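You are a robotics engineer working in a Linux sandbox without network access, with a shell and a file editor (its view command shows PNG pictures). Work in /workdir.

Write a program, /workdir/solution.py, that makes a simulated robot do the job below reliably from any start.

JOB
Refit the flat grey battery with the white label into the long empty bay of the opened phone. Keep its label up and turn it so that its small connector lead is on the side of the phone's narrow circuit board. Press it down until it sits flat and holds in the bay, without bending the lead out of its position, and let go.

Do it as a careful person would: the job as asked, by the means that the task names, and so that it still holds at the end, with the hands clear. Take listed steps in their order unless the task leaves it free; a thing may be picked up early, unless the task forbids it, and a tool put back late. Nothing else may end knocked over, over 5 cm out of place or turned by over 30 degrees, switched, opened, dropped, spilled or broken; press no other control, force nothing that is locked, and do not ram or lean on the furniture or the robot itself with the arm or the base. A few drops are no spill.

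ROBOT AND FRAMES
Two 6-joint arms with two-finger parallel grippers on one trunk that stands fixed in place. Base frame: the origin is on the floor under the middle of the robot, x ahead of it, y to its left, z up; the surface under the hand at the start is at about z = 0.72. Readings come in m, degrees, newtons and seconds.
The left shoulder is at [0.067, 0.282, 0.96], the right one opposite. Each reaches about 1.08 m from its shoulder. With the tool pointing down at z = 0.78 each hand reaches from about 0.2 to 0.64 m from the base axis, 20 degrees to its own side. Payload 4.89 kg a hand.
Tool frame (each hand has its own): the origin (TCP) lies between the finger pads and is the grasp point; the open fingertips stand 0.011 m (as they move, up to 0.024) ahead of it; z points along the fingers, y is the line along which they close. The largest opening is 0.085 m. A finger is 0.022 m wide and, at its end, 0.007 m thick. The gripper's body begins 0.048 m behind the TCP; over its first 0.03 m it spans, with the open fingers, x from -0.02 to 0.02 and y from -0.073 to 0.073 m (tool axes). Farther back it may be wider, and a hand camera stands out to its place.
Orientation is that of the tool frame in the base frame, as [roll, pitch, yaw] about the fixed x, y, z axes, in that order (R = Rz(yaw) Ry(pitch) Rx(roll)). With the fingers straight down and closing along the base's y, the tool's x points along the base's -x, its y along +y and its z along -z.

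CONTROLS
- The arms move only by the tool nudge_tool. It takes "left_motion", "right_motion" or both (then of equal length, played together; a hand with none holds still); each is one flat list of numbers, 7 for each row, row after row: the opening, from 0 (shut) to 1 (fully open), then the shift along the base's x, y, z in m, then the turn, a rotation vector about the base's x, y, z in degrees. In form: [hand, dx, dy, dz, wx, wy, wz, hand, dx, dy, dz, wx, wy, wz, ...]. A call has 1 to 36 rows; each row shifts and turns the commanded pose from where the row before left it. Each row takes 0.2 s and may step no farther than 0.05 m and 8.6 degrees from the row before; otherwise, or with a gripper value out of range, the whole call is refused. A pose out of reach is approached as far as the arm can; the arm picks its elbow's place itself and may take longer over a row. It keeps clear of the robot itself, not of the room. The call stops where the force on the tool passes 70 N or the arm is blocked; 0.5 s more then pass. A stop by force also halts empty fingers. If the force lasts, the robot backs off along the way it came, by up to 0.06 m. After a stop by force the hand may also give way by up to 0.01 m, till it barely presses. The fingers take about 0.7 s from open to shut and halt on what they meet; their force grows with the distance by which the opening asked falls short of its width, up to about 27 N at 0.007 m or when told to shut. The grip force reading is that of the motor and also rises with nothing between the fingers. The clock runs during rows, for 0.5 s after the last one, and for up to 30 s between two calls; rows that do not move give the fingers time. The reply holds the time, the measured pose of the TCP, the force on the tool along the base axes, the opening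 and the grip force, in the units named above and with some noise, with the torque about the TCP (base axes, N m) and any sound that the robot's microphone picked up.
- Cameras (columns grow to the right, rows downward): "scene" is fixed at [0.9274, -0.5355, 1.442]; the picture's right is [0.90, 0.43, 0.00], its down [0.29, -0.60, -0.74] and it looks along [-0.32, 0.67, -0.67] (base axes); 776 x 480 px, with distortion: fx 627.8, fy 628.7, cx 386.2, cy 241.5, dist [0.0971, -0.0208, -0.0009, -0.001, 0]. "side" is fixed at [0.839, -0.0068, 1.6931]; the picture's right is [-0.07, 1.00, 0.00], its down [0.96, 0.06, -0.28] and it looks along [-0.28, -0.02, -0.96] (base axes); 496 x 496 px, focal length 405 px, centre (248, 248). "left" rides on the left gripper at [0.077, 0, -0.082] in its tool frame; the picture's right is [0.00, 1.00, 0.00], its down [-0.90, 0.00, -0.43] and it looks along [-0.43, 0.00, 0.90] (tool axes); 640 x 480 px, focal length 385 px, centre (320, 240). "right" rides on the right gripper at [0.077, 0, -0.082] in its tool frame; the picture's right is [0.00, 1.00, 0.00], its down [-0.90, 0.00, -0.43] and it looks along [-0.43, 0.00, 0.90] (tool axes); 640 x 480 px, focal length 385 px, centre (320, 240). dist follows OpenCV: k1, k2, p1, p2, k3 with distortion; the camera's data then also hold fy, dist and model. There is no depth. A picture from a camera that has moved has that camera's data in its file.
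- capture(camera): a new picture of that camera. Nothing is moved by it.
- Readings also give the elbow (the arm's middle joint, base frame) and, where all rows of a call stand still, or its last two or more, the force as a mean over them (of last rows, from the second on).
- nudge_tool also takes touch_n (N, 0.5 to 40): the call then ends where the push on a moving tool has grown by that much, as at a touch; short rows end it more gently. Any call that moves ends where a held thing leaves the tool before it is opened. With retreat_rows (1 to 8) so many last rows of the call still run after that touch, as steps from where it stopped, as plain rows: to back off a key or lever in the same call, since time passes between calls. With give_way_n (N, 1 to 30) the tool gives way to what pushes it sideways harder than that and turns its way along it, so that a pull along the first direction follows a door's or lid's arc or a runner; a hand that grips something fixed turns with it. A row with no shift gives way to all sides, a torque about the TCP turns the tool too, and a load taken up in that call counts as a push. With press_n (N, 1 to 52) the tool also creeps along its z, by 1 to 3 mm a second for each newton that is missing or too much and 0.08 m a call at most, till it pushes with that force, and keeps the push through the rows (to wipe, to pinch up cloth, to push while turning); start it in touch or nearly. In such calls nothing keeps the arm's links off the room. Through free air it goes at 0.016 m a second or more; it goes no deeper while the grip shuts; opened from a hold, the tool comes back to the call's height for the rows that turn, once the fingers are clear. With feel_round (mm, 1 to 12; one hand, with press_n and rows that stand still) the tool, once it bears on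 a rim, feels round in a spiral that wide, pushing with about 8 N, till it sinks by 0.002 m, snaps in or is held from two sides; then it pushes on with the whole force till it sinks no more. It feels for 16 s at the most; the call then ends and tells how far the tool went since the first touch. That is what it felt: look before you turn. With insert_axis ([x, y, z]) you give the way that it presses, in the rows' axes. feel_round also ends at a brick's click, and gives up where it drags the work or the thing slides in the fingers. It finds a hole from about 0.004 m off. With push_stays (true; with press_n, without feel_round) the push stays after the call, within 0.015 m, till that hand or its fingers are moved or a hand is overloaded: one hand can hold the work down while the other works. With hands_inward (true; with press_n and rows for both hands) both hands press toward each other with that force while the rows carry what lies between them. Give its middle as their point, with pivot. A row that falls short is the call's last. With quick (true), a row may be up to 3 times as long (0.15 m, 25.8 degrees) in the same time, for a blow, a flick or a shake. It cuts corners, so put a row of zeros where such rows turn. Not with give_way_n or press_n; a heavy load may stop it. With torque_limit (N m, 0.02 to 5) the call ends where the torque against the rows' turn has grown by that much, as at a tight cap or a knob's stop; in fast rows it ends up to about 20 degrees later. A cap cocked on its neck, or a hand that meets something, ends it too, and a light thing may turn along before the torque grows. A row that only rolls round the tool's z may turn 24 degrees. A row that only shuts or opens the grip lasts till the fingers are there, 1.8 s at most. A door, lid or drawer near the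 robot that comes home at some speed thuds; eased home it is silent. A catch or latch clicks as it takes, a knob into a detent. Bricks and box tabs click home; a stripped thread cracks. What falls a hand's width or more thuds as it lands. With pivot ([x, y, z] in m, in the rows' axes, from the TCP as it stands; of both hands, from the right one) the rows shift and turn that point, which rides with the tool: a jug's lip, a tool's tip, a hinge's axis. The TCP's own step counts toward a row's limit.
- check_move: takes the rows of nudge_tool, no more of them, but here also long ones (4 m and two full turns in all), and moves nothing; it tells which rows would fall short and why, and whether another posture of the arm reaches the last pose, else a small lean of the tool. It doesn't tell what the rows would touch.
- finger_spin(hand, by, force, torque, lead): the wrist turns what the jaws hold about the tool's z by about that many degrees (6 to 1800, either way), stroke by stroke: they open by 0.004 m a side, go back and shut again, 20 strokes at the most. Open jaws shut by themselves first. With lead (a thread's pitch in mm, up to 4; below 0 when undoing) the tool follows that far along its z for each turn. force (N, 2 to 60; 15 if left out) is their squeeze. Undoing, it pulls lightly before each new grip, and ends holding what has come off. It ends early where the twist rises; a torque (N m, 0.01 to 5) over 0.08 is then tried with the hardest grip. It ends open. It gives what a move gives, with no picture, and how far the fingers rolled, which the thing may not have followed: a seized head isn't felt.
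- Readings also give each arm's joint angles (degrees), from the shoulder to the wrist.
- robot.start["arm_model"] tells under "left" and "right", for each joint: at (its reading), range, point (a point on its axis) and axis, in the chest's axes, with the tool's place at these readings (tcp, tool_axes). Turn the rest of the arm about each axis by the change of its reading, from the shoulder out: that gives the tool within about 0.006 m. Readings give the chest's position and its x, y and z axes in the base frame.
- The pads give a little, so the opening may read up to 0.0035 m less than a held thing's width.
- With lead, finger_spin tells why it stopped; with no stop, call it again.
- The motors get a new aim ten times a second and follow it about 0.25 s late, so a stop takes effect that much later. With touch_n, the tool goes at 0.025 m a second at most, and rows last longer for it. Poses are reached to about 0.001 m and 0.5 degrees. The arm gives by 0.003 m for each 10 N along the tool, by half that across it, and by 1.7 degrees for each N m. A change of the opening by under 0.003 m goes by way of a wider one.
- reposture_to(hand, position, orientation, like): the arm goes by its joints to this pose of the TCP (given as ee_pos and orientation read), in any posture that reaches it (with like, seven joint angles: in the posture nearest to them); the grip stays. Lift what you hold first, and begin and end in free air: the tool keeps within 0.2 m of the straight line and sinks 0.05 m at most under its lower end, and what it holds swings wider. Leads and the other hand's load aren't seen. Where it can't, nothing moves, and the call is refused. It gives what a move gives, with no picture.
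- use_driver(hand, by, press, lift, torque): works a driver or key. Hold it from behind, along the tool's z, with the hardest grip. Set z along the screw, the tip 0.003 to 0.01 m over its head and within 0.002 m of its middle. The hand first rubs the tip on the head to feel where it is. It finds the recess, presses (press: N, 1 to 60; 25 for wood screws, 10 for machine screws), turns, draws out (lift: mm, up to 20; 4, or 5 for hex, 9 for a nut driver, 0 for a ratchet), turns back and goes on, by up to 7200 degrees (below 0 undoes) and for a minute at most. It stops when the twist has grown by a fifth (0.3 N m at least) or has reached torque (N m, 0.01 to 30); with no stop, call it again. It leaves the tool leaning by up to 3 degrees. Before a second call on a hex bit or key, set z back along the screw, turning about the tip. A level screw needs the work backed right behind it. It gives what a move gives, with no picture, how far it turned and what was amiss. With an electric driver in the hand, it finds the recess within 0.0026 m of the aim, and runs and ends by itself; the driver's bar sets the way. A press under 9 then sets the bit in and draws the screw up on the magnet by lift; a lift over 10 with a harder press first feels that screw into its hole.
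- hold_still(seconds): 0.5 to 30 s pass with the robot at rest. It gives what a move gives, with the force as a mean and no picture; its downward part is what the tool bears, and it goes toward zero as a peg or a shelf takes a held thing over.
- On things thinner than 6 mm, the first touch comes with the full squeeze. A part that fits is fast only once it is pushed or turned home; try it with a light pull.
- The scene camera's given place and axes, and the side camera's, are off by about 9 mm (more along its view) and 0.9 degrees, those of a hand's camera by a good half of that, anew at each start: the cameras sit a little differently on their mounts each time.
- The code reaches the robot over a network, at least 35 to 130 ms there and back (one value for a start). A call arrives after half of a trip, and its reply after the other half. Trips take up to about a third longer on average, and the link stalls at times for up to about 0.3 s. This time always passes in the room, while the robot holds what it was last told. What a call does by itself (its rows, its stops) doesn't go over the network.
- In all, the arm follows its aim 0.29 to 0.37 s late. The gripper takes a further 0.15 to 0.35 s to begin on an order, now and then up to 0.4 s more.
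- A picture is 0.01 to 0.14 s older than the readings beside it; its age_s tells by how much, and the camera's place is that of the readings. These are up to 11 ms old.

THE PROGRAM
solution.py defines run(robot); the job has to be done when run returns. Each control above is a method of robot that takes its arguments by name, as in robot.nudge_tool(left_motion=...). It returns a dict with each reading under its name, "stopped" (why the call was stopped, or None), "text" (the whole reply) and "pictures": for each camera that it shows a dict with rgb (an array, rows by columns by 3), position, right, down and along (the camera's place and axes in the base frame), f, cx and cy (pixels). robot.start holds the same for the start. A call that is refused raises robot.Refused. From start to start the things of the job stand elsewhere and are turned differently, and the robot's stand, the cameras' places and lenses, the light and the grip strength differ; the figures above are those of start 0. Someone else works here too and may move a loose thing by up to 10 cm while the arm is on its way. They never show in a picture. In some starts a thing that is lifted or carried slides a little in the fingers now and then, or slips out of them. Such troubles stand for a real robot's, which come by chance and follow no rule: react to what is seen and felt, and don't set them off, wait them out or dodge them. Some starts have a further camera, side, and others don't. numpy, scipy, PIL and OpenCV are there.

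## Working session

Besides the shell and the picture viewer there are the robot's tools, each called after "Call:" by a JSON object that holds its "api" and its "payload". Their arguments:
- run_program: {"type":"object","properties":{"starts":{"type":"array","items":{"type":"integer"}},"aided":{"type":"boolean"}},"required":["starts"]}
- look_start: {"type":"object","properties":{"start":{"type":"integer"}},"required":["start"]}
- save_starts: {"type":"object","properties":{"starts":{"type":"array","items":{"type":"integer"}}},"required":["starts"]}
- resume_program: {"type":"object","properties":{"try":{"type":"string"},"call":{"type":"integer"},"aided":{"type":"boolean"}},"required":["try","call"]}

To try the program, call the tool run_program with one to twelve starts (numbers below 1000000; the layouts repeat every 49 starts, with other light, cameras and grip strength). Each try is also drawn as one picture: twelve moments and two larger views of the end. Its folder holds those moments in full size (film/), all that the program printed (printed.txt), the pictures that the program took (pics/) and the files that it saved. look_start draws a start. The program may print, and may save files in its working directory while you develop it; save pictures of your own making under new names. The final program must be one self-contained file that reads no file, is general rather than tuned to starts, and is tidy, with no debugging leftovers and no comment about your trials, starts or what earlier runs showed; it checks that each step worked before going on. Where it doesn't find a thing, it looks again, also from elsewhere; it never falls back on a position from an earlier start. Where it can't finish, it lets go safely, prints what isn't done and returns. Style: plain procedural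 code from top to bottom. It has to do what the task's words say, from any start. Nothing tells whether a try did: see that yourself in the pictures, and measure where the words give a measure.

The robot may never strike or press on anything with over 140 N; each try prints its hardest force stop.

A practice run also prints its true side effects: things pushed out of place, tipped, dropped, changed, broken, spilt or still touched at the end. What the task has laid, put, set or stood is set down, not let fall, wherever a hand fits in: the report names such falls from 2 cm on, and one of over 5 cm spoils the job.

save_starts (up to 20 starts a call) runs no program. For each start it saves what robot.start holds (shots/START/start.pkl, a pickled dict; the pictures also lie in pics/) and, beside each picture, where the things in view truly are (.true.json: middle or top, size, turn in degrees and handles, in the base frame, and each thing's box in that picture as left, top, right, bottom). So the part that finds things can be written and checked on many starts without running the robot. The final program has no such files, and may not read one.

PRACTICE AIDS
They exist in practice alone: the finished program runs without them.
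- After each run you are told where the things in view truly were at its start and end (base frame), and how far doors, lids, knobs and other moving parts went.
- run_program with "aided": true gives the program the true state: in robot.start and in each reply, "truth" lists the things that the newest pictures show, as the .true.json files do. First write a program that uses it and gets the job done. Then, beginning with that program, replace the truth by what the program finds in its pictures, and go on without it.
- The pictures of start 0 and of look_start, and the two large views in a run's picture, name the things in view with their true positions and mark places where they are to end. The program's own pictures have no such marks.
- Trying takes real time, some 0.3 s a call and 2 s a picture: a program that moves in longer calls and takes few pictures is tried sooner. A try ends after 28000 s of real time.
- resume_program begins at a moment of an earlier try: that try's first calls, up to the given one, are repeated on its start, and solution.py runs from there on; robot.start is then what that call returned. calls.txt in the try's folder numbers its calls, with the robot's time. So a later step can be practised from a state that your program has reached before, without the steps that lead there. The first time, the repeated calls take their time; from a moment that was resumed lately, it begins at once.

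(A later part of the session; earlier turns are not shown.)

Call:
{"api": "run_program", "payload": {"starts": [34,24], "aided": true}}

```text
start 34: the program ran to its end; ended at 198 s after 157 calls; force stops 0; side effects: none; picture: runs/033_start34/film.png
truly, at the start (base frame, m): opened phone middle [0.946, -0.051, 0.723], turned 173.0 degrees; plastic spudger middle [0.55, 0.25, 0.723], turned 90.0 degrees; navy curtain middle [0.674, -0.432, 1.033], its own corners [[0.654, -0.599, 0.153], [0.683, -0.258, 0.154], [0.687, -0.255, 1.91], [0.669, -0.6, 1.91]], 2% lying open; glass screen guard middle [0.702, 0.221, 0.72], turned 142.0 degrees; repair book cover middle [0.695, 0.388, 0.734], turned to -0.0 degrees (shut 0.0, open 180.0); alcohol bottle cap middle [0.45, -0.15, 0.822], turned 90.0 degrees; repair book middle [0.695, 0.388, 0.727], turned 86.0 degrees; sealed cleaner tin middle [0.779, 0.123, 0.788], turned 83.0 degrees; teal precision screwdriver middle [0.55, 0.056, 0.728], turned 90.0 degrees; white wiping rag middle [0.793, 0.263, 0.724], its own corners [[0.793, 0.164, 0.721], [0.729, 0.256, 0.721], [0.796, 0.357, 0.721], [0.731, 0.271, 0.723]], 58% lying open; parts case handle middle [0.465, 0.0, 0.806], turned to -0.0 degrees (shut 0.0, open 178.0); alcohol bottle middle [0.45, -0.15, 0.766], turned 90.0 degrees; parts case lid middle [0.45, 0.0, 0.792], turned to -0.0 degrees (shut 0.0, open 100.0); parts case latch middle [0.492, 0.0, 0.756], turned to 0.0 degrees (shut 0.0, open 80.0); toothpick pot cap middle [0.809, -0.176, 0.784], turned 90.0 degrees; steel parts dish middle [0.64, 0.505, 0.728], turned 90.0 degrees
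truly, at the end (base frame, m): opened phone middle [0.947, -0.051, 0.723], turned 173.0 degrees; sealed cleaner tin middle [0.779, 0.123, 0.788], turned 83.0 degrees; phone display middle [0.827, 0.117, 0.792], turned 173.0 degrees; alcohol bottle cap middle [0.45, -0.15, 0.822], turned 90.0 degrees; navy curtain middle [0.674, -0.432, 1.033], its own corners [[0.654, -0.599, 0.153], [0.683, -0.258, 0.154], [0.687, -0.255, 1.91], [0.669, -0.6, 1.91]], 2% lying open; toothpick pot cap middle [0.809, -0.176, 0.784], turned 90.0 degrees; tiny screw middle [0.884, -0.01, 0.725], turned 173.0 degrees; camera bracket middle [0.883, -0.017, 0.725], turned 173.0 degrees; tiny screw middle [0.882, -0.024, 0.725], turned 173.0 degrees; teal precision screwdriver middle [0.55, 0.056, 0.728], turned 90.0 degrees; rear camera module middle [0.886, -0.018, 0.723], turned 173.0 degrees; driver swivel cap middle [0.55, -0.013, 0.726], turned to 0.0 degrees (shut 0.0, open 360.0); antenna plate middle [0.879, -0.045, 0.725], turned 173.0 degrees; alcohol bottle middle [0.45, -0.15, 0.766], turned 90.0 degrees; board screw middle [0.882, -0.071, 0.724], turned 173.0 degrees; toothpick middle [0.8, -0.179, 0.753], turned 90.0 degrees
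truly, parts that move: repair book cover turns from 0 (shut) to 180 (open) degrees: -0 at the start, -0 to -0 on the way, -0 at the end; parts case handle turns from 0 (shut) to 178 (open) degrees: -0 at the start, -0 to -0 on the way, -0 at the end; parts case lid turns from 0 (shut) to 100 (open) degrees: -0 at the start, -0 to -0 on the way, -0 at the end; parts case latch turns from 0 (shut) to 80 (open) degrees: 0 at the start, 0 to 0 on the way, 0 at the end; lamp lower arm turns from -15 (shut) to 35 (open) degrees: -0 at the start, -0 to -0 on the way, -0 at the end; driver swivel cap turns from 0 (shut) to 360 (open) degrees: 0 at the start, 0 to 0 on the way, 0 at the end; phone battery lead turns from 0 (shut) to 95 (open) degrees: -0 at the start, -0 to -0 on the way, -0 at the end
Setback: the wrist cannot turn the battery round in one go
Done: the battery sits in the bay.

start 24: the program ran to its end; ended at 198 s after 133 calls; force stops 0; side effects: none; picture: runs/033_start24/film.png
truly, at the start (base frame, m): opened phone middle [0.862, 0.015, 0.723], turned 173.0 degrees; lamp lower arm middle [0.789, 0.308, 0.942], turned to -0.0 degrees (shut -15.0, open 35.0); navy curtain middle [0.576, -0.383, 1.033], its own corners [[0.554, -0.551, 0.153], [0.593, -0.21, 0.154], [0.587, -0.205, 1.91], [0.569, -0.55, 1.91]], 2% lying open; lamp swivel middle [0.768, 0.338, 0.767], turned to -0.0 degrees (shut -70.0, open 70.0); sealed cleaner tin middle [0.679, 0.173, 0.788], turned 83.0 degrees; white wiping rag middle [0.693, 0.313, 0.724], its own corners [[0.693, 0.214, 0.721], [0.629, 0.306, 0.721], [0.696, 0.407, 0.721], [0.631, 0.321, 0.723]], 58% lying open; phone display middle [0.727, 0.167, 0.792], turned 173.0 degrees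; glass screen guard middle [0.602, 0.271, 0.72], turned 142.0 degrees; repair book cover middle [0.595, 0.438, 0.734], turned to -0.0 degrees (shut 0.0, open 180.0); alcohol bottle cap middle [0.35, -0.1, 0.822], turned 90.0 degrees; nipper handle middle [0.737, 0.24, 0.728], turned to -0.0 degrees (shut 0.0, open 28.0); repair book middle [0.595, 0.438, 0.727], turned 86.0 degrees; desk lamp middle [0.807, 0.327, 0.739], turned 90.0 degrees; black flex board middle [0.758, 0.236, 0.721], turned 90.0 degrees; steel nippers middle [0.761, 0.22, 0.723], turned 90.0 degrees; alcohol bottle middle [0.35, -0.1, 0.766], turned 90.0 degrees
truly, at the end (base frame, m): opened phone middle [0.862, 0.015, 0.723], turned 173.0 degrees; phone display middle [0.727, 0.167, 0.792], turned 173.0 degrees; toothpick pot cap middle [0.709, -0.126, 0.784], turned 90.0 degrees; alcohol bottle cap middle [0.35, -0.1, 0.822], turned 90.0 degrees; sealed cleaner tin middle [0.679, 0.173, 0.788], turned 83.0 degrees; antenna plate middle [0.795, 0.021, 0.725], turned 173.0 degrees; tiny screw middle [0.797, 0.042, 0.725], turned 173.0 degrees; camera bracket middle [0.799, 0.049, 0.725], turned 173.0 degrees; board screw middle [0.798, -0.005, 0.724], turned 173.0 degrees; tiny screw middle [0.8, 0.056, 0.725], turned 173.0 degrees; rear camera module middle [0.802, 0.048, 0.723], turned 173.0 degrees; toothpick middle [0.705, -0.115, 0.753], turned 90.0 degrees; toothpick middle [0.718, -0.119, 0.753], turned 90.0 degrees; toothpick middle [0.709, -0.123, 0.753], turned 90.0 degrees; toothpick middle [0.704, -0.122, 0.753], turned 90.0 degrees; toothpick middle [0.719, -0.127, 0.753], turned 90.0 degrees
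truly, parts that move: lamp lower arm turns from -15 (shut) to 35 (open) degrees: -0 at the start, -0 to -0 on the way, -0 at the end; lamp swivel turns from -70 (shut) to 70 (open) degrees: -0 at the start, -0 to -0 on the way, -0 at the end; repair book cover turns from 0 (shut) to 180 (open) degrees: -0 at the start, -0 to -0 on the way, -0 at the end; nipper handle turns from 0 (shut) to 28 (open) degrees: -0 at the start, -0 to -0 on the way, -0 at the end; phone battery lead turns from 0 (shut) to 95 (open) degrees: -0 at the start, -0 to -0 on the way, -0 at the end; driver swivel cap turns from 0 (shut) to 360 (open) degrees: 0 at the start, 0 to 0 on the way, 0 at the end
Setback: the wrist cannot turn the battery round in one go
Done: the battery sits in the bay.
```

```bash
cd /workdir; cp dev/main.py solution.py; python -m pyflakes solution.py 2>&1 | head; awk 'length>120' solution.py | wc -l; grep -nE "open\(|truth|pickle|print" solution.py; md5sum solution.py; ls runs/033_start24 runs/033_start24/film; tail -8 runs/033_start24/calls.txt | cut -c1-250
```

```text
python3.13: No module named pyflakes
0
698:            print('Setback:', trouble)
706:            print('Setback:', trouble)
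707:    print('Done: the battery sits in the bay.' if done else 'Not done: the battery is not seated in the bay.')
6e6ff53dd046718b59d7b7f2b9e4d692  solution.py
runs/033_start24:
calls.txt
film
film.png
log.pkl
pics
printed.txt
solution.py
trace.txt

runs/033_start24/film:
00_0s.png
01_10s.png
02_29s.png
03_43s.png
04_59s.png
05_78s.png
06_91s.png
07_115s.png
08_135s.png
09_151s.png
10_179s.png
11_198s.png
126 184.8 s nudge_tool
127 189.3 s nudge_tool
128 190.4 s nudge_tool
129 191.5 s nudge_tool
130 192.6 s hold_still
131 192.7 s capture
132 195.3 s nudge_tool
133 197.6 s nudge_tool
```

Call:
{"api": "run_program", "payload": {"starts": [76,126,178,229,281,331,383,433,483,533,585,588]}}

```text
start 76: the program ran to its end; ended at 147 s after 100 calls; force stops 0; side effects: none; picture: runs/034_start76/film.png
truly, at the start (base frame, m): opened phone middle [0.904, 0.061, 0.723], turned -26.0 degrees; navy curtain middle [0.624, -0.332, 1.033], its own corners [[0.604, -0.499, 0.153], [0.633, -0.158, 0.154], [0.637, -0.155, 1.91], [0.619, -0.5, 1.91]], 2% lying open; sealed cleaner tin middle [0.729, 0.223, 0.788], turned 83.0 degrees; alcohol bottle cap middle [0.4, -0.05, 0.822], turned 90.0 degrees; parts case handle middle [0.415, 0.1, 0.806], turned to -0.0 degrees (shut 0.0, open 178.0); teal precision screwdriver middle [0.5, 0.156, 0.728], turned 90.0 degrees; parts case lid middle [0.4, 0.1, 0.792], turned to -0.0 degrees (shut 0.0, open 100.0); phone display middle [0.777, 0.217, 0.792], turned 173.0 degrees; parts case latch middle [0.442, 0.1, 0.756], turned to 0.0 degrees (shut 0.0, open 80.0); glass screen guard middle [0.652, 0.321, 0.72], turned 142.0 degrees; plastic spudger middle [0.5, 0.35, 0.723], turned 90.0 degrees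; driver swivel cap middle [0.5, 0.087, 0.726], turned to 0.0 degrees (shut 0.0, open 360.0); alcohol bottle middle [0.4, -0.05, 0.766], turned 90.0 degrees; lamp lower arm middle [0.839, 0.358, 0.942], turned to -0.0 degrees (shut -15.0, open 35.0); spare flex board middle [0.396, 0.126, 0.74], turned 27.0 degrees; rosin block middle [0.396, 0.122, 0.731], turned 95.0 degrees
truly, at the end (base frame, m): opened phone middle [0.905, 0.061, 0.723], turned -26.0 degrees; toothpick pot cap middle [0.759, -0.076, 0.784], turned 90.0 degrees; toothpick middle [0.755, -0.065, 0.753], turned 90.0 degrees; toothpick middle [0.754, -0.072, 0.753], turned 90.0 degrees; toothpick middle [0.75, -0.079, 0.753], turned 90.0 degrees; toothpick middle [0.756, -0.08, 0.753], turned 90.0 degrees; toothpick pot middle [0.759, -0.076, 0.752], turned 90.0 degrees; toothpick middle [0.764, -0.086, 0.753], turned 90.0 degrees; board screw middle [0.833, 0.067, 0.724], turned -26.0 degrees; alcohol bottle cap middle [0.4, -0.05, 0.822], turned 90.0 degrees; board screw middle [0.844, 0.07, 0.725], turned -26.0 degrees; navy curtain middle [0.624, -0.332, 1.033], its own corners [[0.604, -0.499, 0.153], [0.633, -0.158, 0.154], [0.637, -0.155, 1.91], [0.619, -0.5, 1.91]], 2% lying open; board screw middle [0.858, 0.046, 0.723], turned -26.0 degrees; phone display middle [0.777, 0.217, 0.792], turned 173.0 degrees; sealed cleaner tin middle [0.729, 0.223, 0.788], turned 83.0 degrees; sim tray middle [0.861, -0.078, 0.746], turned 96.0 degrees
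truly, parts that move: parts case handle turns from 0 (shut) to 178 (open) degrees: -0 at the start, -0 to -0 on the way, -0 at the end; parts case lid turns from 0 (shut) to 100 (open) degrees: -0 at the start, -0 to -0 on the way, -0 at the end; parts case latch turns from 0 (shut) to 80 (open) degrees: 0 at the start, 0 to 0 on the way, 0 at the end; driver swivel cap turns from 0 (shut) to 360 (open) degrees: 0 at the start, 0 to 0 on the way, 0 at the end; lamp lower arm turns from -15 (shut) to 35 (open) degrees: -0 at the start, -0 to -0 on the way, -0 at the end; phone battery lead turns from 0 (shut) to 95 (open) degrees: -0 at the start, -0 to -0 on the way, -0 at the end
Done: the battery sits in the bay.

start 126: the program ran to its end; ended at 178 s after 142 calls; force stops 0; side effects: none; picture: runs/034_start126/film.png
truly, at the start (base frame, m): opened phone middle [0.909, -0.033, 0.723], turned 157.0 degrees; lamp lower arm middle [0.839, 0.258, 0.942], turned to -0.0 degrees (shut -15.0, open 35.0); alcohol bottle cap middle [0.4, -0.15, 0.822], turned 90.0 degrees; lamp swivel middle [0.818, 0.288, 0.767], turned to -0.0 degrees (shut -70.0, open 70.0); alcohol bottle middle [0.4, -0.15, 0.766], turned 90.0 degrees; white wiping rag middle [0.743, 0.263, 0.724], its own corners [[0.743, 0.164, 0.721], [0.679, 0.256, 0.721], [0.746, 0.357, 0.721], [0.681, 0.271, 0.723]], 58% lying open; navy curtain middle [0.624, -0.432, 1.033], its own corners [[0.604, -0.599, 0.153], [0.633, -0.258, 0.154], [0.637, -0.255, 1.91], [0.619, -0.6, 1.91]], 2% lying open; sealed cleaner tin middle [0.729, 0.123, 0.788], turned 83.0 degrees; repair book cover middle [0.645, 0.388, 0.734], turned to -0.0 degrees (shut 0.0, open 180.0); glass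 screen guard middle [0.652, 0.221, 0.72], turned 142.0 degrees; repair book middle [0.645, 0.388, 0.727], turned 86.0 degrees; phone display middle [0.777, 0.117, 0.792], turned 173.0 degrees; nipper handle middle [0.787, 0.19, 0.728], turned to -0.0 degrees (shut 0.0, open 28.0); desk lamp middle [0.857, 0.277, 0.739], turned 90.0 degrees; black flex board middle [0.808, 0.186, 0.721], turned 90.0 degrees; parts case handle middle [0.415, 0.0, 0.806], turned to -0.0 degrees (shut 0.0, open 178.0)
truly, at the end (base frame, m): opened phone middle [0.91, -0.033, 0.723], turned 157.0 degrees; alcohol bottle cap middle [0.4, -0.15, 0.822], turned 90.0 degrees; sealed cleaner tin middle [0.729, 0.123, 0.788], turned 83.0 degrees; phone display middle [0.777, 0.117, 0.792], turned 173.0 degrees; alcohol bottle middle [0.4, -0.15, 0.766], turned 90.0 degrees; antenna plate middle [0.847, -0.009, 0.725], turned 157.0 degrees; tiny screw middle [0.855, 0.011, 0.725], turned 157.0 degrees; board screw middle [0.842, -0.034, 0.724], turned 157.0 degrees; camera bracket middle [0.858, 0.017, 0.725], turned 157.0 degrees; tiny screw middle [0.861, 0.024, 0.725], turned 157.0 degrees; rear camera module middle [0.861, 0.016, 0.723], turned 157.0 degrees; toothpick pot cap middle [0.759, -0.176, 0.784], turned 90.0 degrees; toothpick middle [0.755, -0.165, 0.753], turned 90.0 degrees; black mini screwdriver middle [0.868, 0.116, 0.724], turned 58.0 degrees; steel probe middle [0.862, 0.095, 0.722], turned 60.0 degrees; suction cup middle [0.825, 0.149, 0.726], turned 90.0 degrees
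truly, parts that move: lamp lower arm turns from -15 (shut) to 35 (open) degrees: -0 at the start, -0 to -0 on the way, -0 at the end; lamp swivel turns from -70 (shut) to 70 (open) degrees: -0 at the start, -0 to -0 on the way, -0 at the end; repair book cover turns from 0 (shut) to 180 (open) degrees: -0 at the start, -0 to -0 on the way, -0 at the end; nipper handle turns from 0 (shut) to 28 (open) degrees: -0 at the start, -0 to -0 on the way, -0 at the end; parts case handle turns from 0 (shut) to 178 (open) degrees: -0 at the start, -0 to -0 on the way, -0 at the end; parts case lid turns from 0 (shut) to 100 (open) degrees: -0 at the start, -0 to -0 on the way, -0 at the end; phone battery lead turns from 0 (shut) to 95 (open) degrees: -0 at the start, -0 to -0 on the way, -0 at the end; driver swivel cap turns from 0 (shut) to 360 (open) degrees: 0 at the start, 0 to 0 on the way, 0 at the end
Setback: the battery slipped out of the fingers
Done: the battery sits in the bay.

start 178: the program ran to its end; ended at 140 s after 97 calls; force stops 0; side effects: none; picture: runs/034_start178/film.png
truly, at the start (base frame, m): opened phone middle [0.907, 0.022, 0.723], turned 176.0 degrees; alcohol bottle cap middle [0.4, -0.1, 0.822], turned 90.0 degrees; lamp lower arm middle [0.839, 0.308, 0.942], turned to -0.0 degrees (shut -15.0, open 35.0); sealed cleaner tin middle [0.729, 0.173, 0.788], turned 83.0 degrees; alcohol bottle middle [0.4, -0.1, 0.766], turned 90.0 degrees; navy curtain middle [0.624, -0.382, 1.033], its own corners [[0.604, -0.549, 0.153], [0.633, -0.208, 0.154], [0.637, -0.205, 1.91], [0.619, -0.55, 1.91]], 2% lying open; phone display middle [0.777, 0.167, 0.792], turned 173.0 degrees; glass screen guard middle [0.652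, 0.271, 0.72], turned 142.0 degrees; toothpick pot cap middle [0.759, -0.126, 0.784], turned 90.0 degrees; lamp upper arm middle [0.864, 0.254, 1.186], turned to -0.0 degrees (shut -30.0, open 30.0); parts case handle middle [0.415, 0.05, 0.806], turned to -0.0 degrees (shut 0.0, open 178.0); white wiping rag middle [0.743, 0.313, 0.724], its own corners [[0.743, 0.214, 0.721], [0.679, 0.306, 0.721], [0.746, 0.407, 0.721], [0.681, 0.321, 0.723]], 58% lying open; toothpick middle [0.75, -0.129, 0.753], turned 90.0 degrees; lamp swivel middle [0.818, 0.338, 0.767], turned to -0.0 degrees (shut -70.0, open 70.0); toothpick middle [0.754, -0.122, 0.753], turned 90.0 degrees; nipper handle middle [0.787, 0.24, 0.728], turned to -0.0 degrees (shut 0.0, open 28.0)
truly, at the end (base frame, m): opened phone middle [0.908, 0.022, 0.723], turned 176.0 degrees; alcohol bottle cap middle [0.4, -0.1, 0.822], turned 90.0 degrees; toothpick pot cap middle [0.759, -0.126, 0.784], turned 90.0 degrees; phone display middle [0.777, 0.167, 0.792], turned 173.0 degrees; sealed cleaner tin middle [0.729, 0.173, 0.788], turned 83.0 degrees; alcohol bottle middle [0.4, -0.1, 0.766], turned 90.0 degrees; toothpick middle [0.755, -0.115, 0.753], turned 90.0 degrees; toothpick middle [0.754, -0.122, 0.753], turned 90.0 degrees; toothpick middle [0.75, -0.129, 0.753], turned 90.0 degrees; toothpick middle [0.756, -0.13, 0.753], turned 90.0 degrees; antenna plate middle [0.84, 0.025, 0.725], turned 176.0 degrees; toothpick pot middle [0.759, -0.126, 0.752], turned 90.0 degrees; toothpick middle [0.769, -0.132, 0.753], turned 90.0 degrees; tiny screw middle [0.841, 0.046, 0.725], turned 176.0 degrees; camera bracket middle [0.842, 0.053, 0.725], turned 176.0 degrees; toothpick middle [0.764, -0.136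, 0.753], turned 90.0 degrees
truly, parts that move: lamp lower arm turns from -15 (shut) to 35 (open) degrees: -0 at the start, -0 to -0 on the way, -0 at the end; lamp upper arm turns from -30 (shut) to 30 (open) degrees: -0 at the start, -0 to -0 on the way, -0 at the end; parts case handle turns from 0 (shut) to 178 (open) degrees: -0 at the start, -0 to -0 on the way, -0 at the end; lamp swivel turns from -70 (shut) to 70 (open) degrees: -0 at the start, -0 to -0 on the way, -0 at the end; nipper handle turns from 0 (shut) to 28 (open) degrees: -0 at the start, -0 to -0 on the way, -0 at the end; parts case lid turns from 0 (shut) to 100 (open) degrees: -0 at the start, -0 to -0 on the way, -0 at the end; parts case latch turns from 0 (shut) to 80 (open) degrees: 0 at the start, 0 to 0 on the way, 0 at the end; phone battery lead turns from 0 (shut) to 95 (open) degrees: -0 at the start, -0 to -0 on the way, -0 at the end
Done: the battery sits in the bay.

start 229: the program ran to its end; ended at 204 s after 158 calls; force stops 0; side effects: none; picture: runs/034_start229/film.png
truly, at the start (base frame, m): opened phone middle [0.963, 0.013, 0.723], turned 176.0 degrees; navy curtain middle [0.674, -0.382, 1.033], its own corners [[0.654, -0.549, 0.153], [0.683, -0.208, 0.154], [0.687, -0.205, 1.91], [0.669, -0.55, 1.91]], 2% lying open; sealed cleaner tin middle [0.779, 0.173, 0.788], turned 83.0 degrees; glass screen guard middle [0.702, 0.271, 0.72], turned 142.0 degrees; phone display middle [0.827, 0.167, 0.792], turned 173.0 degrees; lamp lower arm middle [0.889, 0.308, 0.942], turned to -0.0 degrees (shut -15.0, open 35.0); plastic spudger middle [0.55, 0.3, 0.723], turned 90.0 degrees; alcohol bottle cap middle [0.45, -0.1, 0.822],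 turned 90.0 degrees; teal precision screwdriver middle [0.55, 0.106, 0.728], turned 90.0 degrees; white wiping rag middle [0.793, 0.313, 0.724], its own corners [[0.793, 0.214, 0.721], [0.729, 0.306, 0.721], [0.796, 0.407, 0.721], [0.731, 0.321, 0.723]], 58% lying open; nipper handle middle [0.837, 0.24, 0.728], turned to -0.0 degrees (shut 0.0, open 28.0); parts case handle middle [0.465, 0.05, 0.806], turned to -0.0 degrees (shut 0.0, open 178.0); parts case latch middle [0.492, 0.05, 0.756], turned to 0.0 degrees (shut 0.0, open 80.0); steel nippers middle [0.861, 0.22, 0.723], turned 90.0 degrees; driver swivel cap middle [0.55, 0.037, 0.726], turned to 0.0 degrees (shut 0.0, open 360.0); lamp swivel middle [0.868, 0.338, 0.767], turned to -0.0 degrees (shut -70.0, open 70.0)
truly, at the end (base frame, m): opened phone middle [0.963, 0.013, 0.723], turned 176.0 degrees; sealed cleaner tin middle [0.779, 0.173, 0.788], turned 83.0 degrees; toothpick pot cap middle [0.809, -0.126, 0.784], turned 90.0 degrees; phone display middle [0.827, 0.167, 0.792], turned 173.0 degrees; toothpick middle [0.804, -0.122, 0.753], turned 90.0 degrees; toothpick middle [0.809, -0.123, 0.753], turned 90.0 degrees; toothpick middle [0.8, -0.129, 0.753], turned 90.0 degrees; toothpick middle [0.806, -0.13, 0.753], turned 90.0 degrees; navy curtain middle [0.674, -0.382, 1.033], its own corners [[0.654, -0.549, 0.153], [0.683, -0.208, 0.154], [0.687, -0.205, 1.91], [0.669, -0.55, 1.91]], 2% lying open; toothpick pot middle [0.809, -0.126, 0.752], turned 90.0 degrees; toothpick middle [0.819, -0.127, 0.753], turned 90.0 degrees; toothpick middle [0.819, -0.132, 0.753], turned 90.0 degrees; alcohol bottle cap middle [0.45, -0.1, 0.822], turned 90.0 degrees; toothpick middle [0.814, -0.136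, 0.753], turned 90.0 degrees; driver swivel cap middle [0.55, 0.037, 0.726], turned to 0.0 degrees (shut 0.0, open 360.0); antenna plate middle [0.896, 0.016, 0.725], turned 176.0 degrees
truly, parts that move: lamp lower arm turns from -15 (shut) to 35 (open) degrees: -0 at the start, -0 to -0 on the way, -0 at the end; nipper handle turns from 0 (shut) to 28 (open) degrees: -0 at the start, -0 to -0 on the way, -0 at the end; parts case handle turns from 0 (shut) to 178 (open) degrees: -0 at the start, -0 to -0 on the way, -0 at the end; parts case latch turns from 0 (shut) to 80 (open) degrees: 0 at the start, 0 to 0 on the way, 0 at the end; driver swivel cap turns from 0 (shut) to 360 (open) degrees: 0 at the start, 0 to 0 on the way, 0 at the end; lamp swivel turns from -70 (shut) to 70 (open) degrees: -0 at the start, -0 to -0 on the way, -0 at the end; parts case lid turns from 0 (shut) to 100 (open) degrees: -0 at the start, -0 to -0 on the way, -0 at the end; phone battery lead turns from 0 (shut) to 95 (open) degrees: -0 at the start, -0 to -0 on the way, -0 at the end
Setback: the battery slipped out of the fingers
Done: the battery sits in the bay.

start 281: the program ran to its end; ended at 151 s after 113 calls; force stops 0; side effects: none; picture: runs/034_start281/film.png
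truly, at the start (base frame, m): opened phone middle [0.956, -0.012, 0.723], turned 174.0 degrees; lamp lower arm middle [0.889, 0.308, 0.942], turned to -0.0 degrees (shut -15.0, open 35.0); alcohol bottle cap middle [0.45, -0.1, 0.822], turned 90.0 degrees; sealed cleaner tin middle [0.779, 0.173, 0.788], turned 83.0 degrees; navy curtain middle [0.674, -0.382, 1.033], its own corners [[0.654, -0.549, 0.153], [0.683, -0.208, 0.154], [0.687, -0.205, 1.91], [0.669, -0.55, 1.91]], 2% lying open; phone display middle [0.827, 0.167, 0.792], turned 173.0 degrees; glass screen guard middle [0.702, 0.271, 0.72], turned 142.0 degrees; white wiping rag middle [0.793, 0.313, 0.724], its own corners [[0.793, 0.214, 0.721], [0.729, 0.306, 0.721], [0.796, 0.407, 0.721], [0.731, 0.321, 0.723]], 58% lying open; lamp swivel middle [0.868, 0.338, 0.767], turned to -0.0 degrees (shut -70.0, open 70.0); alcohol bottle middle [0.45, -0.1, 0.766], turned 90.0 degrees; nipper handle middle [0.837, 0.24, 0.728], turned to -0.0 degrees (shut 0.0, open 28.0); repair book cover middle [0.695, 0.438, 0.734], turned to -0.0 degrees (shut 0.0, open 180.0); repair book middle [0.695, 0.438, 0.727], turned 86.0 degrees; black flex board middle [0.858, 0.236, 0.721], turned 90.0 degrees; plastic spudger middle [0.55, 0.3, 0.723], turned 90.0 degrees; steel nippers middle [0.861, 0.22, 0.723], turned 90.0 degrees
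truly, at the end (base frame, m): opened phone middle [0.956, -0.012, 0.723], turned 174.0 degrees; alcohol bottle cap middle [0.45, -0.1, 0.822], turned 90.0 degrees; sealed cleaner tin middle [0.779, 0.173, 0.788], turned 83.0 degrees; toothpick pot cap middle [0.809, -0.126, 0.784], turned 90.0 degrees; phone display middle [0.827, 0.167, 0.792], turned 173.0 degrees; toothpick middle [0.805, -0.115, 0.753], turned 90.0 degrees; toothpick middle [0.804, -0.122, 0.753], turned 90.0 degrees; toothpick middle [0.809, -0.123, 0.753], turned 90.0 degrees; toothpick middle [0.8, -0.129, 0.753], turned 90.0 degrees; toothpick middle [0.818, -0.119, 0.753], turned 90.0 degrees; toothpick middle [0.806, -0.13, 0.753], turned 90.0 degrees; toothpick pot middle [0.809, -0.126, 0.752], turned 90.0 degrees; toothpick middle [0.819, -0.127, 0.753], turned 90.0 degrees; alcohol bottle middle [0.45, -0.1, 0.766], turned 90.0 degrees; tiny screw middle [0.891, 0.014, 0.725], turned 174.0 degrees; antenna plate middle [0.889, -0.007, 0.725], turned 174.0 degrees
truly, parts that move: lamp lower arm turns from -15 (shut) to 35 (open) degrees: -0 at the start, -0 to -0 on the way, -0 at the end; lamp swivel turns from -70 (shut) to 70 (open) degrees: -0 at the start, -0 to -0 on the way, -0 at the end; nipper handle turns from 0 (shut) to 28 (open) degrees: -0 at the start, -0 to -0 on the way, -0 at the end; repair book cover turns from 0 (shut) to 180 (open) degrees: -0 at the start, -0 to -0 on the way, -0 at the end; parts case handle turns from 0 (shut) to 178 (open) degrees: -0 at the start, -0 to -0 on the way, -0 at the end; parts case latch turns from 0 (shut) to 80 (open) degrees: 0 at the start, 0 to 0 on the way, 0 at the end; driver swivel cap turns from 0 (shut) to 360 (open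) degrees: 0 at the start, 0 to 0 on the way, 0 at the end; parts case lid turns from 0 (shut) to 100 (open) degrees: -0 at the start, -0 to -0 on the way, -0 at the end
Done: the battery sits in the bay.

start 331: the program ran to its end; ended at 185 s after 127 calls; force stops 0; side effects: none; picture: runs/034_start331/film.png
truly, at the start (base frame, m): opened phone middle [0.867, -0.033, 0.723], turned 4.0 degrees; lamp lower arm middle [0.789, 0.258, 0.942], turned to -0.0 degrees (shut -15.0, open 35.0); navy curtain middle [0.574, -0.432, 1.033], its own corners [[0.554, -0.599, 0.153], [0.583, -0.258, 0.154], [0.587, -0.255, 1.91], [0.569, -0.6, 1.91]], 2% lying open; sealed cleaner tin middle [0.679, 0.123, 0.788], turned 83.0 degrees; phone display middle [0.727, 0.117, 0.792], turned 173.0 degrees; alcohol bottle cap middle [0.35, -0.15, 0.822], turned 90.0 degrees; lamp upper arm middle [0.814, 0.204, 1.186], turned to -0.0 degrees (shut -30.0, open 30.0); lamp swivel middle [0.768, 0.288, 0.767], turned to -0.0 degrees (shut -70.0, open 70.0); alcohol bottle middle [0.35, -0.15, 0.766], turned 90.0 degrees; nipper handle middle [0.737, 0.19, 0.728], turned to -0.0 degrees (shut 0.0, open 28.0); white wiping rag middle [0.693, 0.263, 0.724], its own corners [[0.693, 0.164, 0.721], [0.629, 0.256, 0.721], [0.696, 0.357, 0.721], [0.631, 0.271, 0.723]], 58% lying open; glass screen guard middle [0.602, 0.221, 0.72], turned 142.0 degrees; steel nippers middle [0.761, 0.17, 0.723], turned 90.0 degrees; black flex board middle [0.758, 0.186, 0.721], turned 90.0 degrees; toothpick pot cap middle [0.709, -0.176, 0.784], turned 90.0 degrees; suction cup middle [0.775, 0.149, 0.726], turned 90.0 degrees
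truly, at the end (base frame, m): opened phone middle [0.867, -0.033, 0.723], turned 4.0 degrees; phone display middle [0.727, 0.117, 0.792], turned 173.0 degrees; sealed cleaner tin middle [0.679, 0.123, 0.788], turned 83.0 degrees; alcohol bottle cap middle [0.35, -0.15, 0.822], turned 90.0 degrees; battery cover middle [0.758, 0.042, 0.72], turned -10.0 degrees; board screw middle [0.796, -0.023, 0.724], turned 4.0 degrees; board screw middle [0.81, -0.056, 0.725], turned 4.0 degrees; board screw middle [0.801, -0.064, 0.724], turned 4.0 degrees; alcohol bottle middle [0.35, -0.15, 0.766], turned 90.0 degrees; black mini screwdriver middle [0.818, 0.116, 0.724], turned 58.0 degrees; steel probe middle [0.812, 0.095, 0.722], turned 60.0 degrees; opening pick middle [0.822, 0.083, 0.72], turned 78.0 degrees; toothpick pot cap middle [0.709, -0.176, 0.784], turned 90.0 degrees; phone battery lead middle [0.837, -0.057, 0.724], turned to -0.0 degrees (shut 0.0, open 95.0); suction cup middle [0.775, 0.149, 0.726], turned 90.0 degrees; board screw middle [0.834, -0.069, 0.723], turned 4.0 degrees
truly, parts that move: lamp lower arm turns from -15 (shut) to 35 (open) degrees: -0 at the start, -0 to -0 on the way, -0 at the end; lamp upper arm turns from -30 (shut) to 30 (open) degrees: -0 at the start, -0 to -0 on the way, -0 at the end; lamp swivel turns from -70 (shut) to 70 (open) degrees: -0 at the start, -0 to -0 on the way, -0 at the end; nipper handle turns from 0 (shut) to 28 (open) degrees: -0 at the start, -0 to -0 on the way, -0 at the end; parts case handle turns from 0 (shut) to 178 (open) degrees: -0 at the start, -0 to -0 on the way, -0 at the end; phone battery lead turns from 0 (shut) to 95 (open) degrees: -0 at the start, -0 to -0 on the way, -0 at the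 end; driver swivel cap turns from 0 (shut) to 360 (open) degrees: 0 at the start, 0 to 0 on the way, 0 at the end
Setback: the battery did not come up level
Done: the battery sits in the bay.

start 383: the program ran to its end; ended at 330 s after 241 calls; force stops 0; side effects: none; picture: runs/034_start383/film.png
truly, at the start (base frame, m): opened phone middle [0.897, 0.048, 0.723], turned 165.0 degrees; sealed cleaner tin middle [0.729, 0.223, 0.788], turned 83.0 degrees; navy curtain middle [0.624, -0.332, 1.033], its own corners [[0.604, -0.499, 0.153], [0.633, -0.158, 0.154], [0.637, -0.155, 1.91], [0.619, -0.5, 1.91]], 2% lying open; glass screen guard middle [0.652, 0.321, 0.72], turned 142.0 degrees; phone display middle [0.777, 0.217, 0.792], turned 173.0 degrees; plastic spudger middle [0.5, 0.35, 0.723], turned 90.0 degrees; teal precision screwdriver middle [0.5, 0.156, 0.728], turned 90.0 degrees; alcohol bottle cap middle [0.4, -0.05, 0.822], turned 90.0 degrees; parts case handle middle [0.415, 0.1, 0.806], turned to -0.0 degrees (shut 0.0, open 178.0); lamp lower arm middle [0.839, 0.358, 0.942], turned to -0.0 degrees (shut -15.0, open 35.0); parts case latch middle [0.442, 0.1, 0.756], turned to 0.0 degrees (shut 0.0, open 80.0); driver swivel cap middle [0.5, 0.087, 0.726], turned to 0.0 degrees (shut 0.0, open 360.0); parts case lid middle [0.4, 0.1, 0.792], turned to -0.0 degrees (shut 0.0, open 100.0); white wiping rag middle [0.743, 0.363, 0.724], its own corners [[0.743, 0.264, 0.721], [0.679, 0.356, 0.721], [0.746, 0.457, 0.721], [0.681, 0.371, 0.723]], 58% lying open; nipper handle middle [0.787, 0.29, 0.728], turned to -0.0 degrees (shut 0.0, open 28.0); alcohol bottle middle [0.4, -0.05, 0.766], turned 90.0 degrees
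truly, at the end (base frame, m): opened phone middle [0.897, 0.048, 0.723], turned 165.0 degrees; toothpick pot cap middle [0.759, -0.076, 0.784], turned 90.0 degrees; toothpick middle [0.75, -0.079, 0.753], turned 90.0 degrees; toothpick middle [0.756, -0.08, 0.753], turned 90.0 degrees; toothpick pot middle [0.759, -0.076, 0.752], turned 90.0 degrees; alcohol bottle cap middle [0.4, -0.05, 0.822], turned 90.0 degrees; board screw middle [0.821, 0.043, 0.724], turned 165.0 degrees; board screw middle [0.831, 0.038, 0.724], turned 165.0 degrees; antenna plate middle [0.831, 0.064, 0.725], turned 165.0 degrees; tiny screw middle [0.837, 0.084, 0.725], turned 165.0 degrees; camera bracket middle [0.839, 0.091, 0.725], turned 165.0 degrees; rear camera module middle [0.842, 0.09, 0.723], turned 165.0 degrees; phone display middle [0.777, 0.217, 0.792], turned 173.0 degrees; tiny screw middle [0.842, 0.098, 0.725], turned 165.0 degrees; sealed cleaner tin middle [0.729, 0.223, 0.788], turned 83.0 degrees; sim tray middle [0.861, -0.078, 0.746], turned 96.0 degrees
truly, parts that move: parts case handle turns from 0 (shut) to 178 (open) degrees: -0 at the start, -0 to -0 on the way, -0 at the end; lamp lower arm turns from -15 (shut) to 35 (open) degrees: -0 at the start, -0 to -0 on the way, -0 at the end; parts case latch turns from 0 (shut) to 80 (open) degrees: 0 at the start, 0 to 0 on the way, 0 at the end; driver swivel cap turns from 0 (shut) to 360 (open) degrees: 0 at the start, 0 to 0 on the way, 0 at the end; parts case lid turns from 0 (shut) to 100 (open) degrees: -0 at the start, -0 to -0 on the way, -0 at the end; nipper handle turns from 0 (shut) to 28 (open) degrees: -0 at the start, -0 to -0 on the way, -0 at the end; phone battery lead turns from 0 (shut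) to 95 (open) degrees: -0 at the start, -0 to -0 on the way, -0 at the end
Setback: the battery slipped out of the fingers
Setback: the battery slipped out of the fingers
Setback: the battery slipped out of the fingers
Setback: the battery slipped out of the fingers
Setback: the battery slipped out of the fingers
Done: the battery sits in the bay.

start 433: the program ran to its end; ended at 153 s after 104 calls; force stops 0; side effects: none; picture: runs/034_start433/film.png
truly, at the start (base frame, m): opened phone middle [0.871, 0.069, 0.723], turned 172.0 degrees; lamp lower arm middle [0.789, 0.358, 0.942], turned to -0.0 degrees (shut -15.0, open 35.0); alcohol bottle cap middle [0.35, -0.05, 0.822], turned 90.0 degrees; sealed cleaner tin middle [0.679, 0.223, 0.788], turned 83.0 degrees; phone display middle [0.727, 0.217, 0.792], turned 173.0 degrees; glass screen guard middle [0.602, 0.321, 0.72], turned 142.0 degrees; alcohol bottle middle [0.35, -0.05, 0.766], turned 90.0 degrees; white wiping rag middle [0.693, 0.363, 0.724], its own corners [[0.693, 0.264, 0.721], [0.629, 0.356, 0.721], [0.696, 0.457, 0.721], [0.631, 0.371, 0.723]], 58% lying open; lamp swivel middle [0.768, 0.388, 0.767], turned to -0.0 degrees (shut -70.0, open 70.0); navy curtain middle [0.574, -0.332, 1.033], its own corners [[0.554, -0.499, 0.153], [0.583, -0.158, 0.154], [0.587, -0.155, 1.91], [0.569, -0.5, 1.91]], 2% lying open; nipper handle middle [0.737, 0.29, 0.728], turned to -0.0 degrees (shut 0.0, open 28.0); repair book cover middle [0.595, 0.488, 0.734], turned to -0.0 degrees (shut 0.0, open 180.0); black flex board middle [0.758, 0.286, 0.721], turned 90.0 degrees; steel nippers middle [0.761, 0.27, 0.723], turned 90.0 degrees; repair book middle [0.595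, 0.488, 0.727], turned 86.0 degrees; suction cup middle [0.775, 0.249, 0.726], turned 90.0 degrees
truly, at the end (base frame, m): opened phone middle [0.871, 0.069, 0.723], turned 173.0 degrees; alcohol bottle cap middle [0.35, -0.05, 0.822], turned 90.0 degrees; toothpick pot cap middle [0.709, -0.076, 0.784], turned 90.0 degrees; toothpick middle [0.718, -0.069, 0.753], turned 90.0 degrees; toothpick middle [0.719, -0.077, 0.753], turned 90.0 degrees; toothpick middle [0.706, -0.08, 0.753], turned 90.0 degrees; toothpick middle [0.7, -0.079, 0.753], turned 90.0 degrees; toothpick middle [0.719, -0.082, 0.753], turned 90.0 degrees; toothpick pot middle [0.709, -0.076, 0.752], turned 90.0 degrees; toothpick middle [0.714, -0.086, 0.753], turned 90.0 degrees; alcohol bottle middle [0.35, -0.05, 0.766], turned 90.0 degrees; board screw middle [0.797, 0.054, 0.724], turned 173.0 degrees; board screw middle [0.807, 0.05, 0.724], turned 173.0 degrees; sim tray middle [0.811, -0.078, 0.746], turned 96.0 degrees; antenna plate middle [0.804, 0.076, 0.725], turned 173.0 degrees; sim card middle [0.815, -0.077, 0.747], turned 96.0 degrees
truly, parts that move: lamp lower arm turns from -15 (shut) to 35 (open) degrees: -0 at the start, -0 to -0 on the way, -0 at the end; lamp swivel turns from -70 (shut) to 70 (open) degrees: -0 at the start, -0 to -0 on the way, -0 at the end; nipper handle turns from 0 (shut) to 28 (open) degrees: -0 at the start, -0 to -0 on the way, -0 at the end; repair book cover turns from 0 (shut) to 180 (open) degrees: -0 at the start, -0 to -0 on the way, -0 at the end; phone battery lead turns from 0 (shut) to 95 (open) degrees: -0 at the start, -0 to -0 on the way, -0 at the end; driver swivel cap turns from 0 (shut) to 360 (open) degrees: 0 at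 the start, 0 to 0 on the way, 0 at the end
Done: the battery sits in the bay.

start 483: the program ran to its end; ended at 157 s after 112 calls; force stops 0; side effects: none; picture: runs/034_start483/film.png
truly, at the start (base frame, m): opened phone middle [0.974, 0.006, 0.723], turned -8.0 degrees; navy curtain middle [0.676, -0.383, 1.033], its own corners [[0.654, -0.551, 0.153], [0.694, -0.211, 0.154], [0.687, -0.205, 1.91], [0.669, -0.55, 1.91]], 2% lying open; sealed cleaner tin middle [0.779, 0.174, 0.788], turned 83.0 degrees; alcohol bottle cap middle [0.45, -0.1, 0.822], turned 90.0 degrees; glass screen guard middle [0.702, 0.271, 0.72], turned 142.0 degrees; phone display middle [0.827, 0.168, 0.792], turned 173.0 degrees; plastic spudger middle [0.55, 0.3, 0.723], turned 90.0 degrees; lamp lower arm middle [0.889, 0.308, 0.942], turned to -0.0 degrees (shut -15.0, open 35.0); toothpick pot cap middle [0.809, -0.126, 0.784], turned 90.0 degrees; alcohol bottle middle [0.45, -0.1, 0.766], turned 90.0 degrees; toothpick middle [0.8, -0.129, 0.753], turned 90.0 degrees; teal precision screwdriver middle [0.55, 0.106, 0.728], turned 90.0 degrees; toothpick middle [0.806, -0.13, 0.753], turned 90.0 degrees; toothpick middle [0.804, -0.122, 0.753], turned 90.0 degrees; toothpick middle [0.814, -0.136, 0.753], turned 90.0 degrees; toothpick middle [0.805, -0.115, 0.753], turned 90.0 degrees
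truly, at the end (base frame, m): opened phone middle [0.975, 0.006, 0.723], turned -8.0 degrees; alcohol bottle cap middle [0.45, -0.1, 0.822], turned 90.0 degrees; sealed cleaner tin middle [0.779, 0.174, 0.788], turned 83.0 degrees; toothpick pot cap middle [0.809, -0.126, 0.784], turned 90.0 degrees; alcohol bottle middle [0.45, -0.1, 0.766], turned 90.0 degrees; phone display middle [0.827, 0.168, 0.792], turned 173.0 degrees; toothpick middle [0.805, -0.115, 0.753], turned 90.0 degrees; toothpick middle [0.804, -0.122, 0.753], turned 90.0 degrees; toothpick middle [0.809, -0.122, 0.753], turned 90.0 degrees; toothpick middle [0.8, -0.129, 0.753], turned 90.0 degrees; toothpick middle [0.806, -0.13, 0.753], turned 90.0 degrees; toothpick pot middle [0.809, -0.126, 0.752], turned 90.0 degrees; navy curtain middle [0.674, -0.383, 1.033], its own corners [[0.654, -0.551, 0.153], [0.682, -0.209, 0.154], [0.687, -0.205, 1.91], [0.669, -0.55, 1.91]], 2% lying open; toothpick middle [0.819, -0.131, 0.753], turned 90.0 degrees; toothpick middle [0.814, -0.136, 0.753], turned 90.0 degrees; driver swivel cap middle [0.55, 0.037, 0.726], turned to 0.0 degrees (shut 0.0, open 360.0)
truly, parts that move: lamp lower arm turns from -15 (shut) to 35 (open) degrees: -0 at the start, -0 to -0 on the way, -0 at the end; parts case handle turns from 0 (shut) to 178 (open) degrees: -0 at the start, -0 to -0 on the way, -0 at the end; nipper handle turns from 0 (shut) to 28 (open) degrees: -0 at the start, -0 to -0 on the way, -0 at the end; parts case latch turns from 0 (shut) to 80 (open) degrees: 0 at the start, 0 to 0 on the way, 0 at the end; parts case lid turns from 0 (shut) to 100 (open) degrees: -0 at the start, -0 to -0 on the way, -0 at the end; driver swivel cap turns from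 0 (shut) to 360 (open) degrees: 0 at the start, 0 to 0 on the way, 0 at the end; phone battery lead turns from 0 (shut) to 95 (open) degrees: -0 at the start, -0 to -0 on the way, -0 at the end
Done: the battery sits in the bay.

start 533: the program ran to its end; ended at 157 s after 105 calls; force stops 0; side effects: none; picture: runs/034_start533/film.png
truly, at the start (base frame, m): opened phone middle [0.933, 0.026, 0.723], turned 165.0 degrees; navy curtain middle [0.674, -0.382, 1.033], its own corners [[0.654, -0.549, 0.153], [0.683, -0.208, 0.154], [0.687, -0.205, 1.91], [0.669, -0.55, 1.91]], 2% lying open; alcohol bottle cap middle [0.45, -0.1, 0.822], turned 90.0 degrees; alcohol bottle middle [0.45, -0.1, 0.766], turned 90.0 degrees; plastic spudger middle [0.55, 0.3, 0.723], turned 90.0 degrees; toothpick pot cap middle [0.809, -0.126, 0.784], turned 90.0 degrees; toothpick middle [0.8, -0.129, 0.753], turned 90.0 degrees; toothpick middle [0.806, -0.13, 0.753], turned 90.0 degrees; toothpick middle [0.804, -0.122, 0.753], turned 90.0 degrees; toothpick middle [0.814, -0.136, 0.753], turned 90.0 degrees; glass screen guard middle [0.702, 0.271, 0.72], turned 142.0 degrees; toothpick middle [0.809, -0.123, 0.753], turned 90.0 degrees; toothpick middle [0.805, -0.115, 0.753], turned 90.0 degrees; toothpick pot middle [0.809, -0.126, 0.752], turned 90.0 degrees; toothpick middle [0.819, -0.132, 0.753], turned 90.0 degrees; repair book cover middle [0.695, 0.438, 0.734], turned to -0.0 degrees (shut 0.0, open 180.0)
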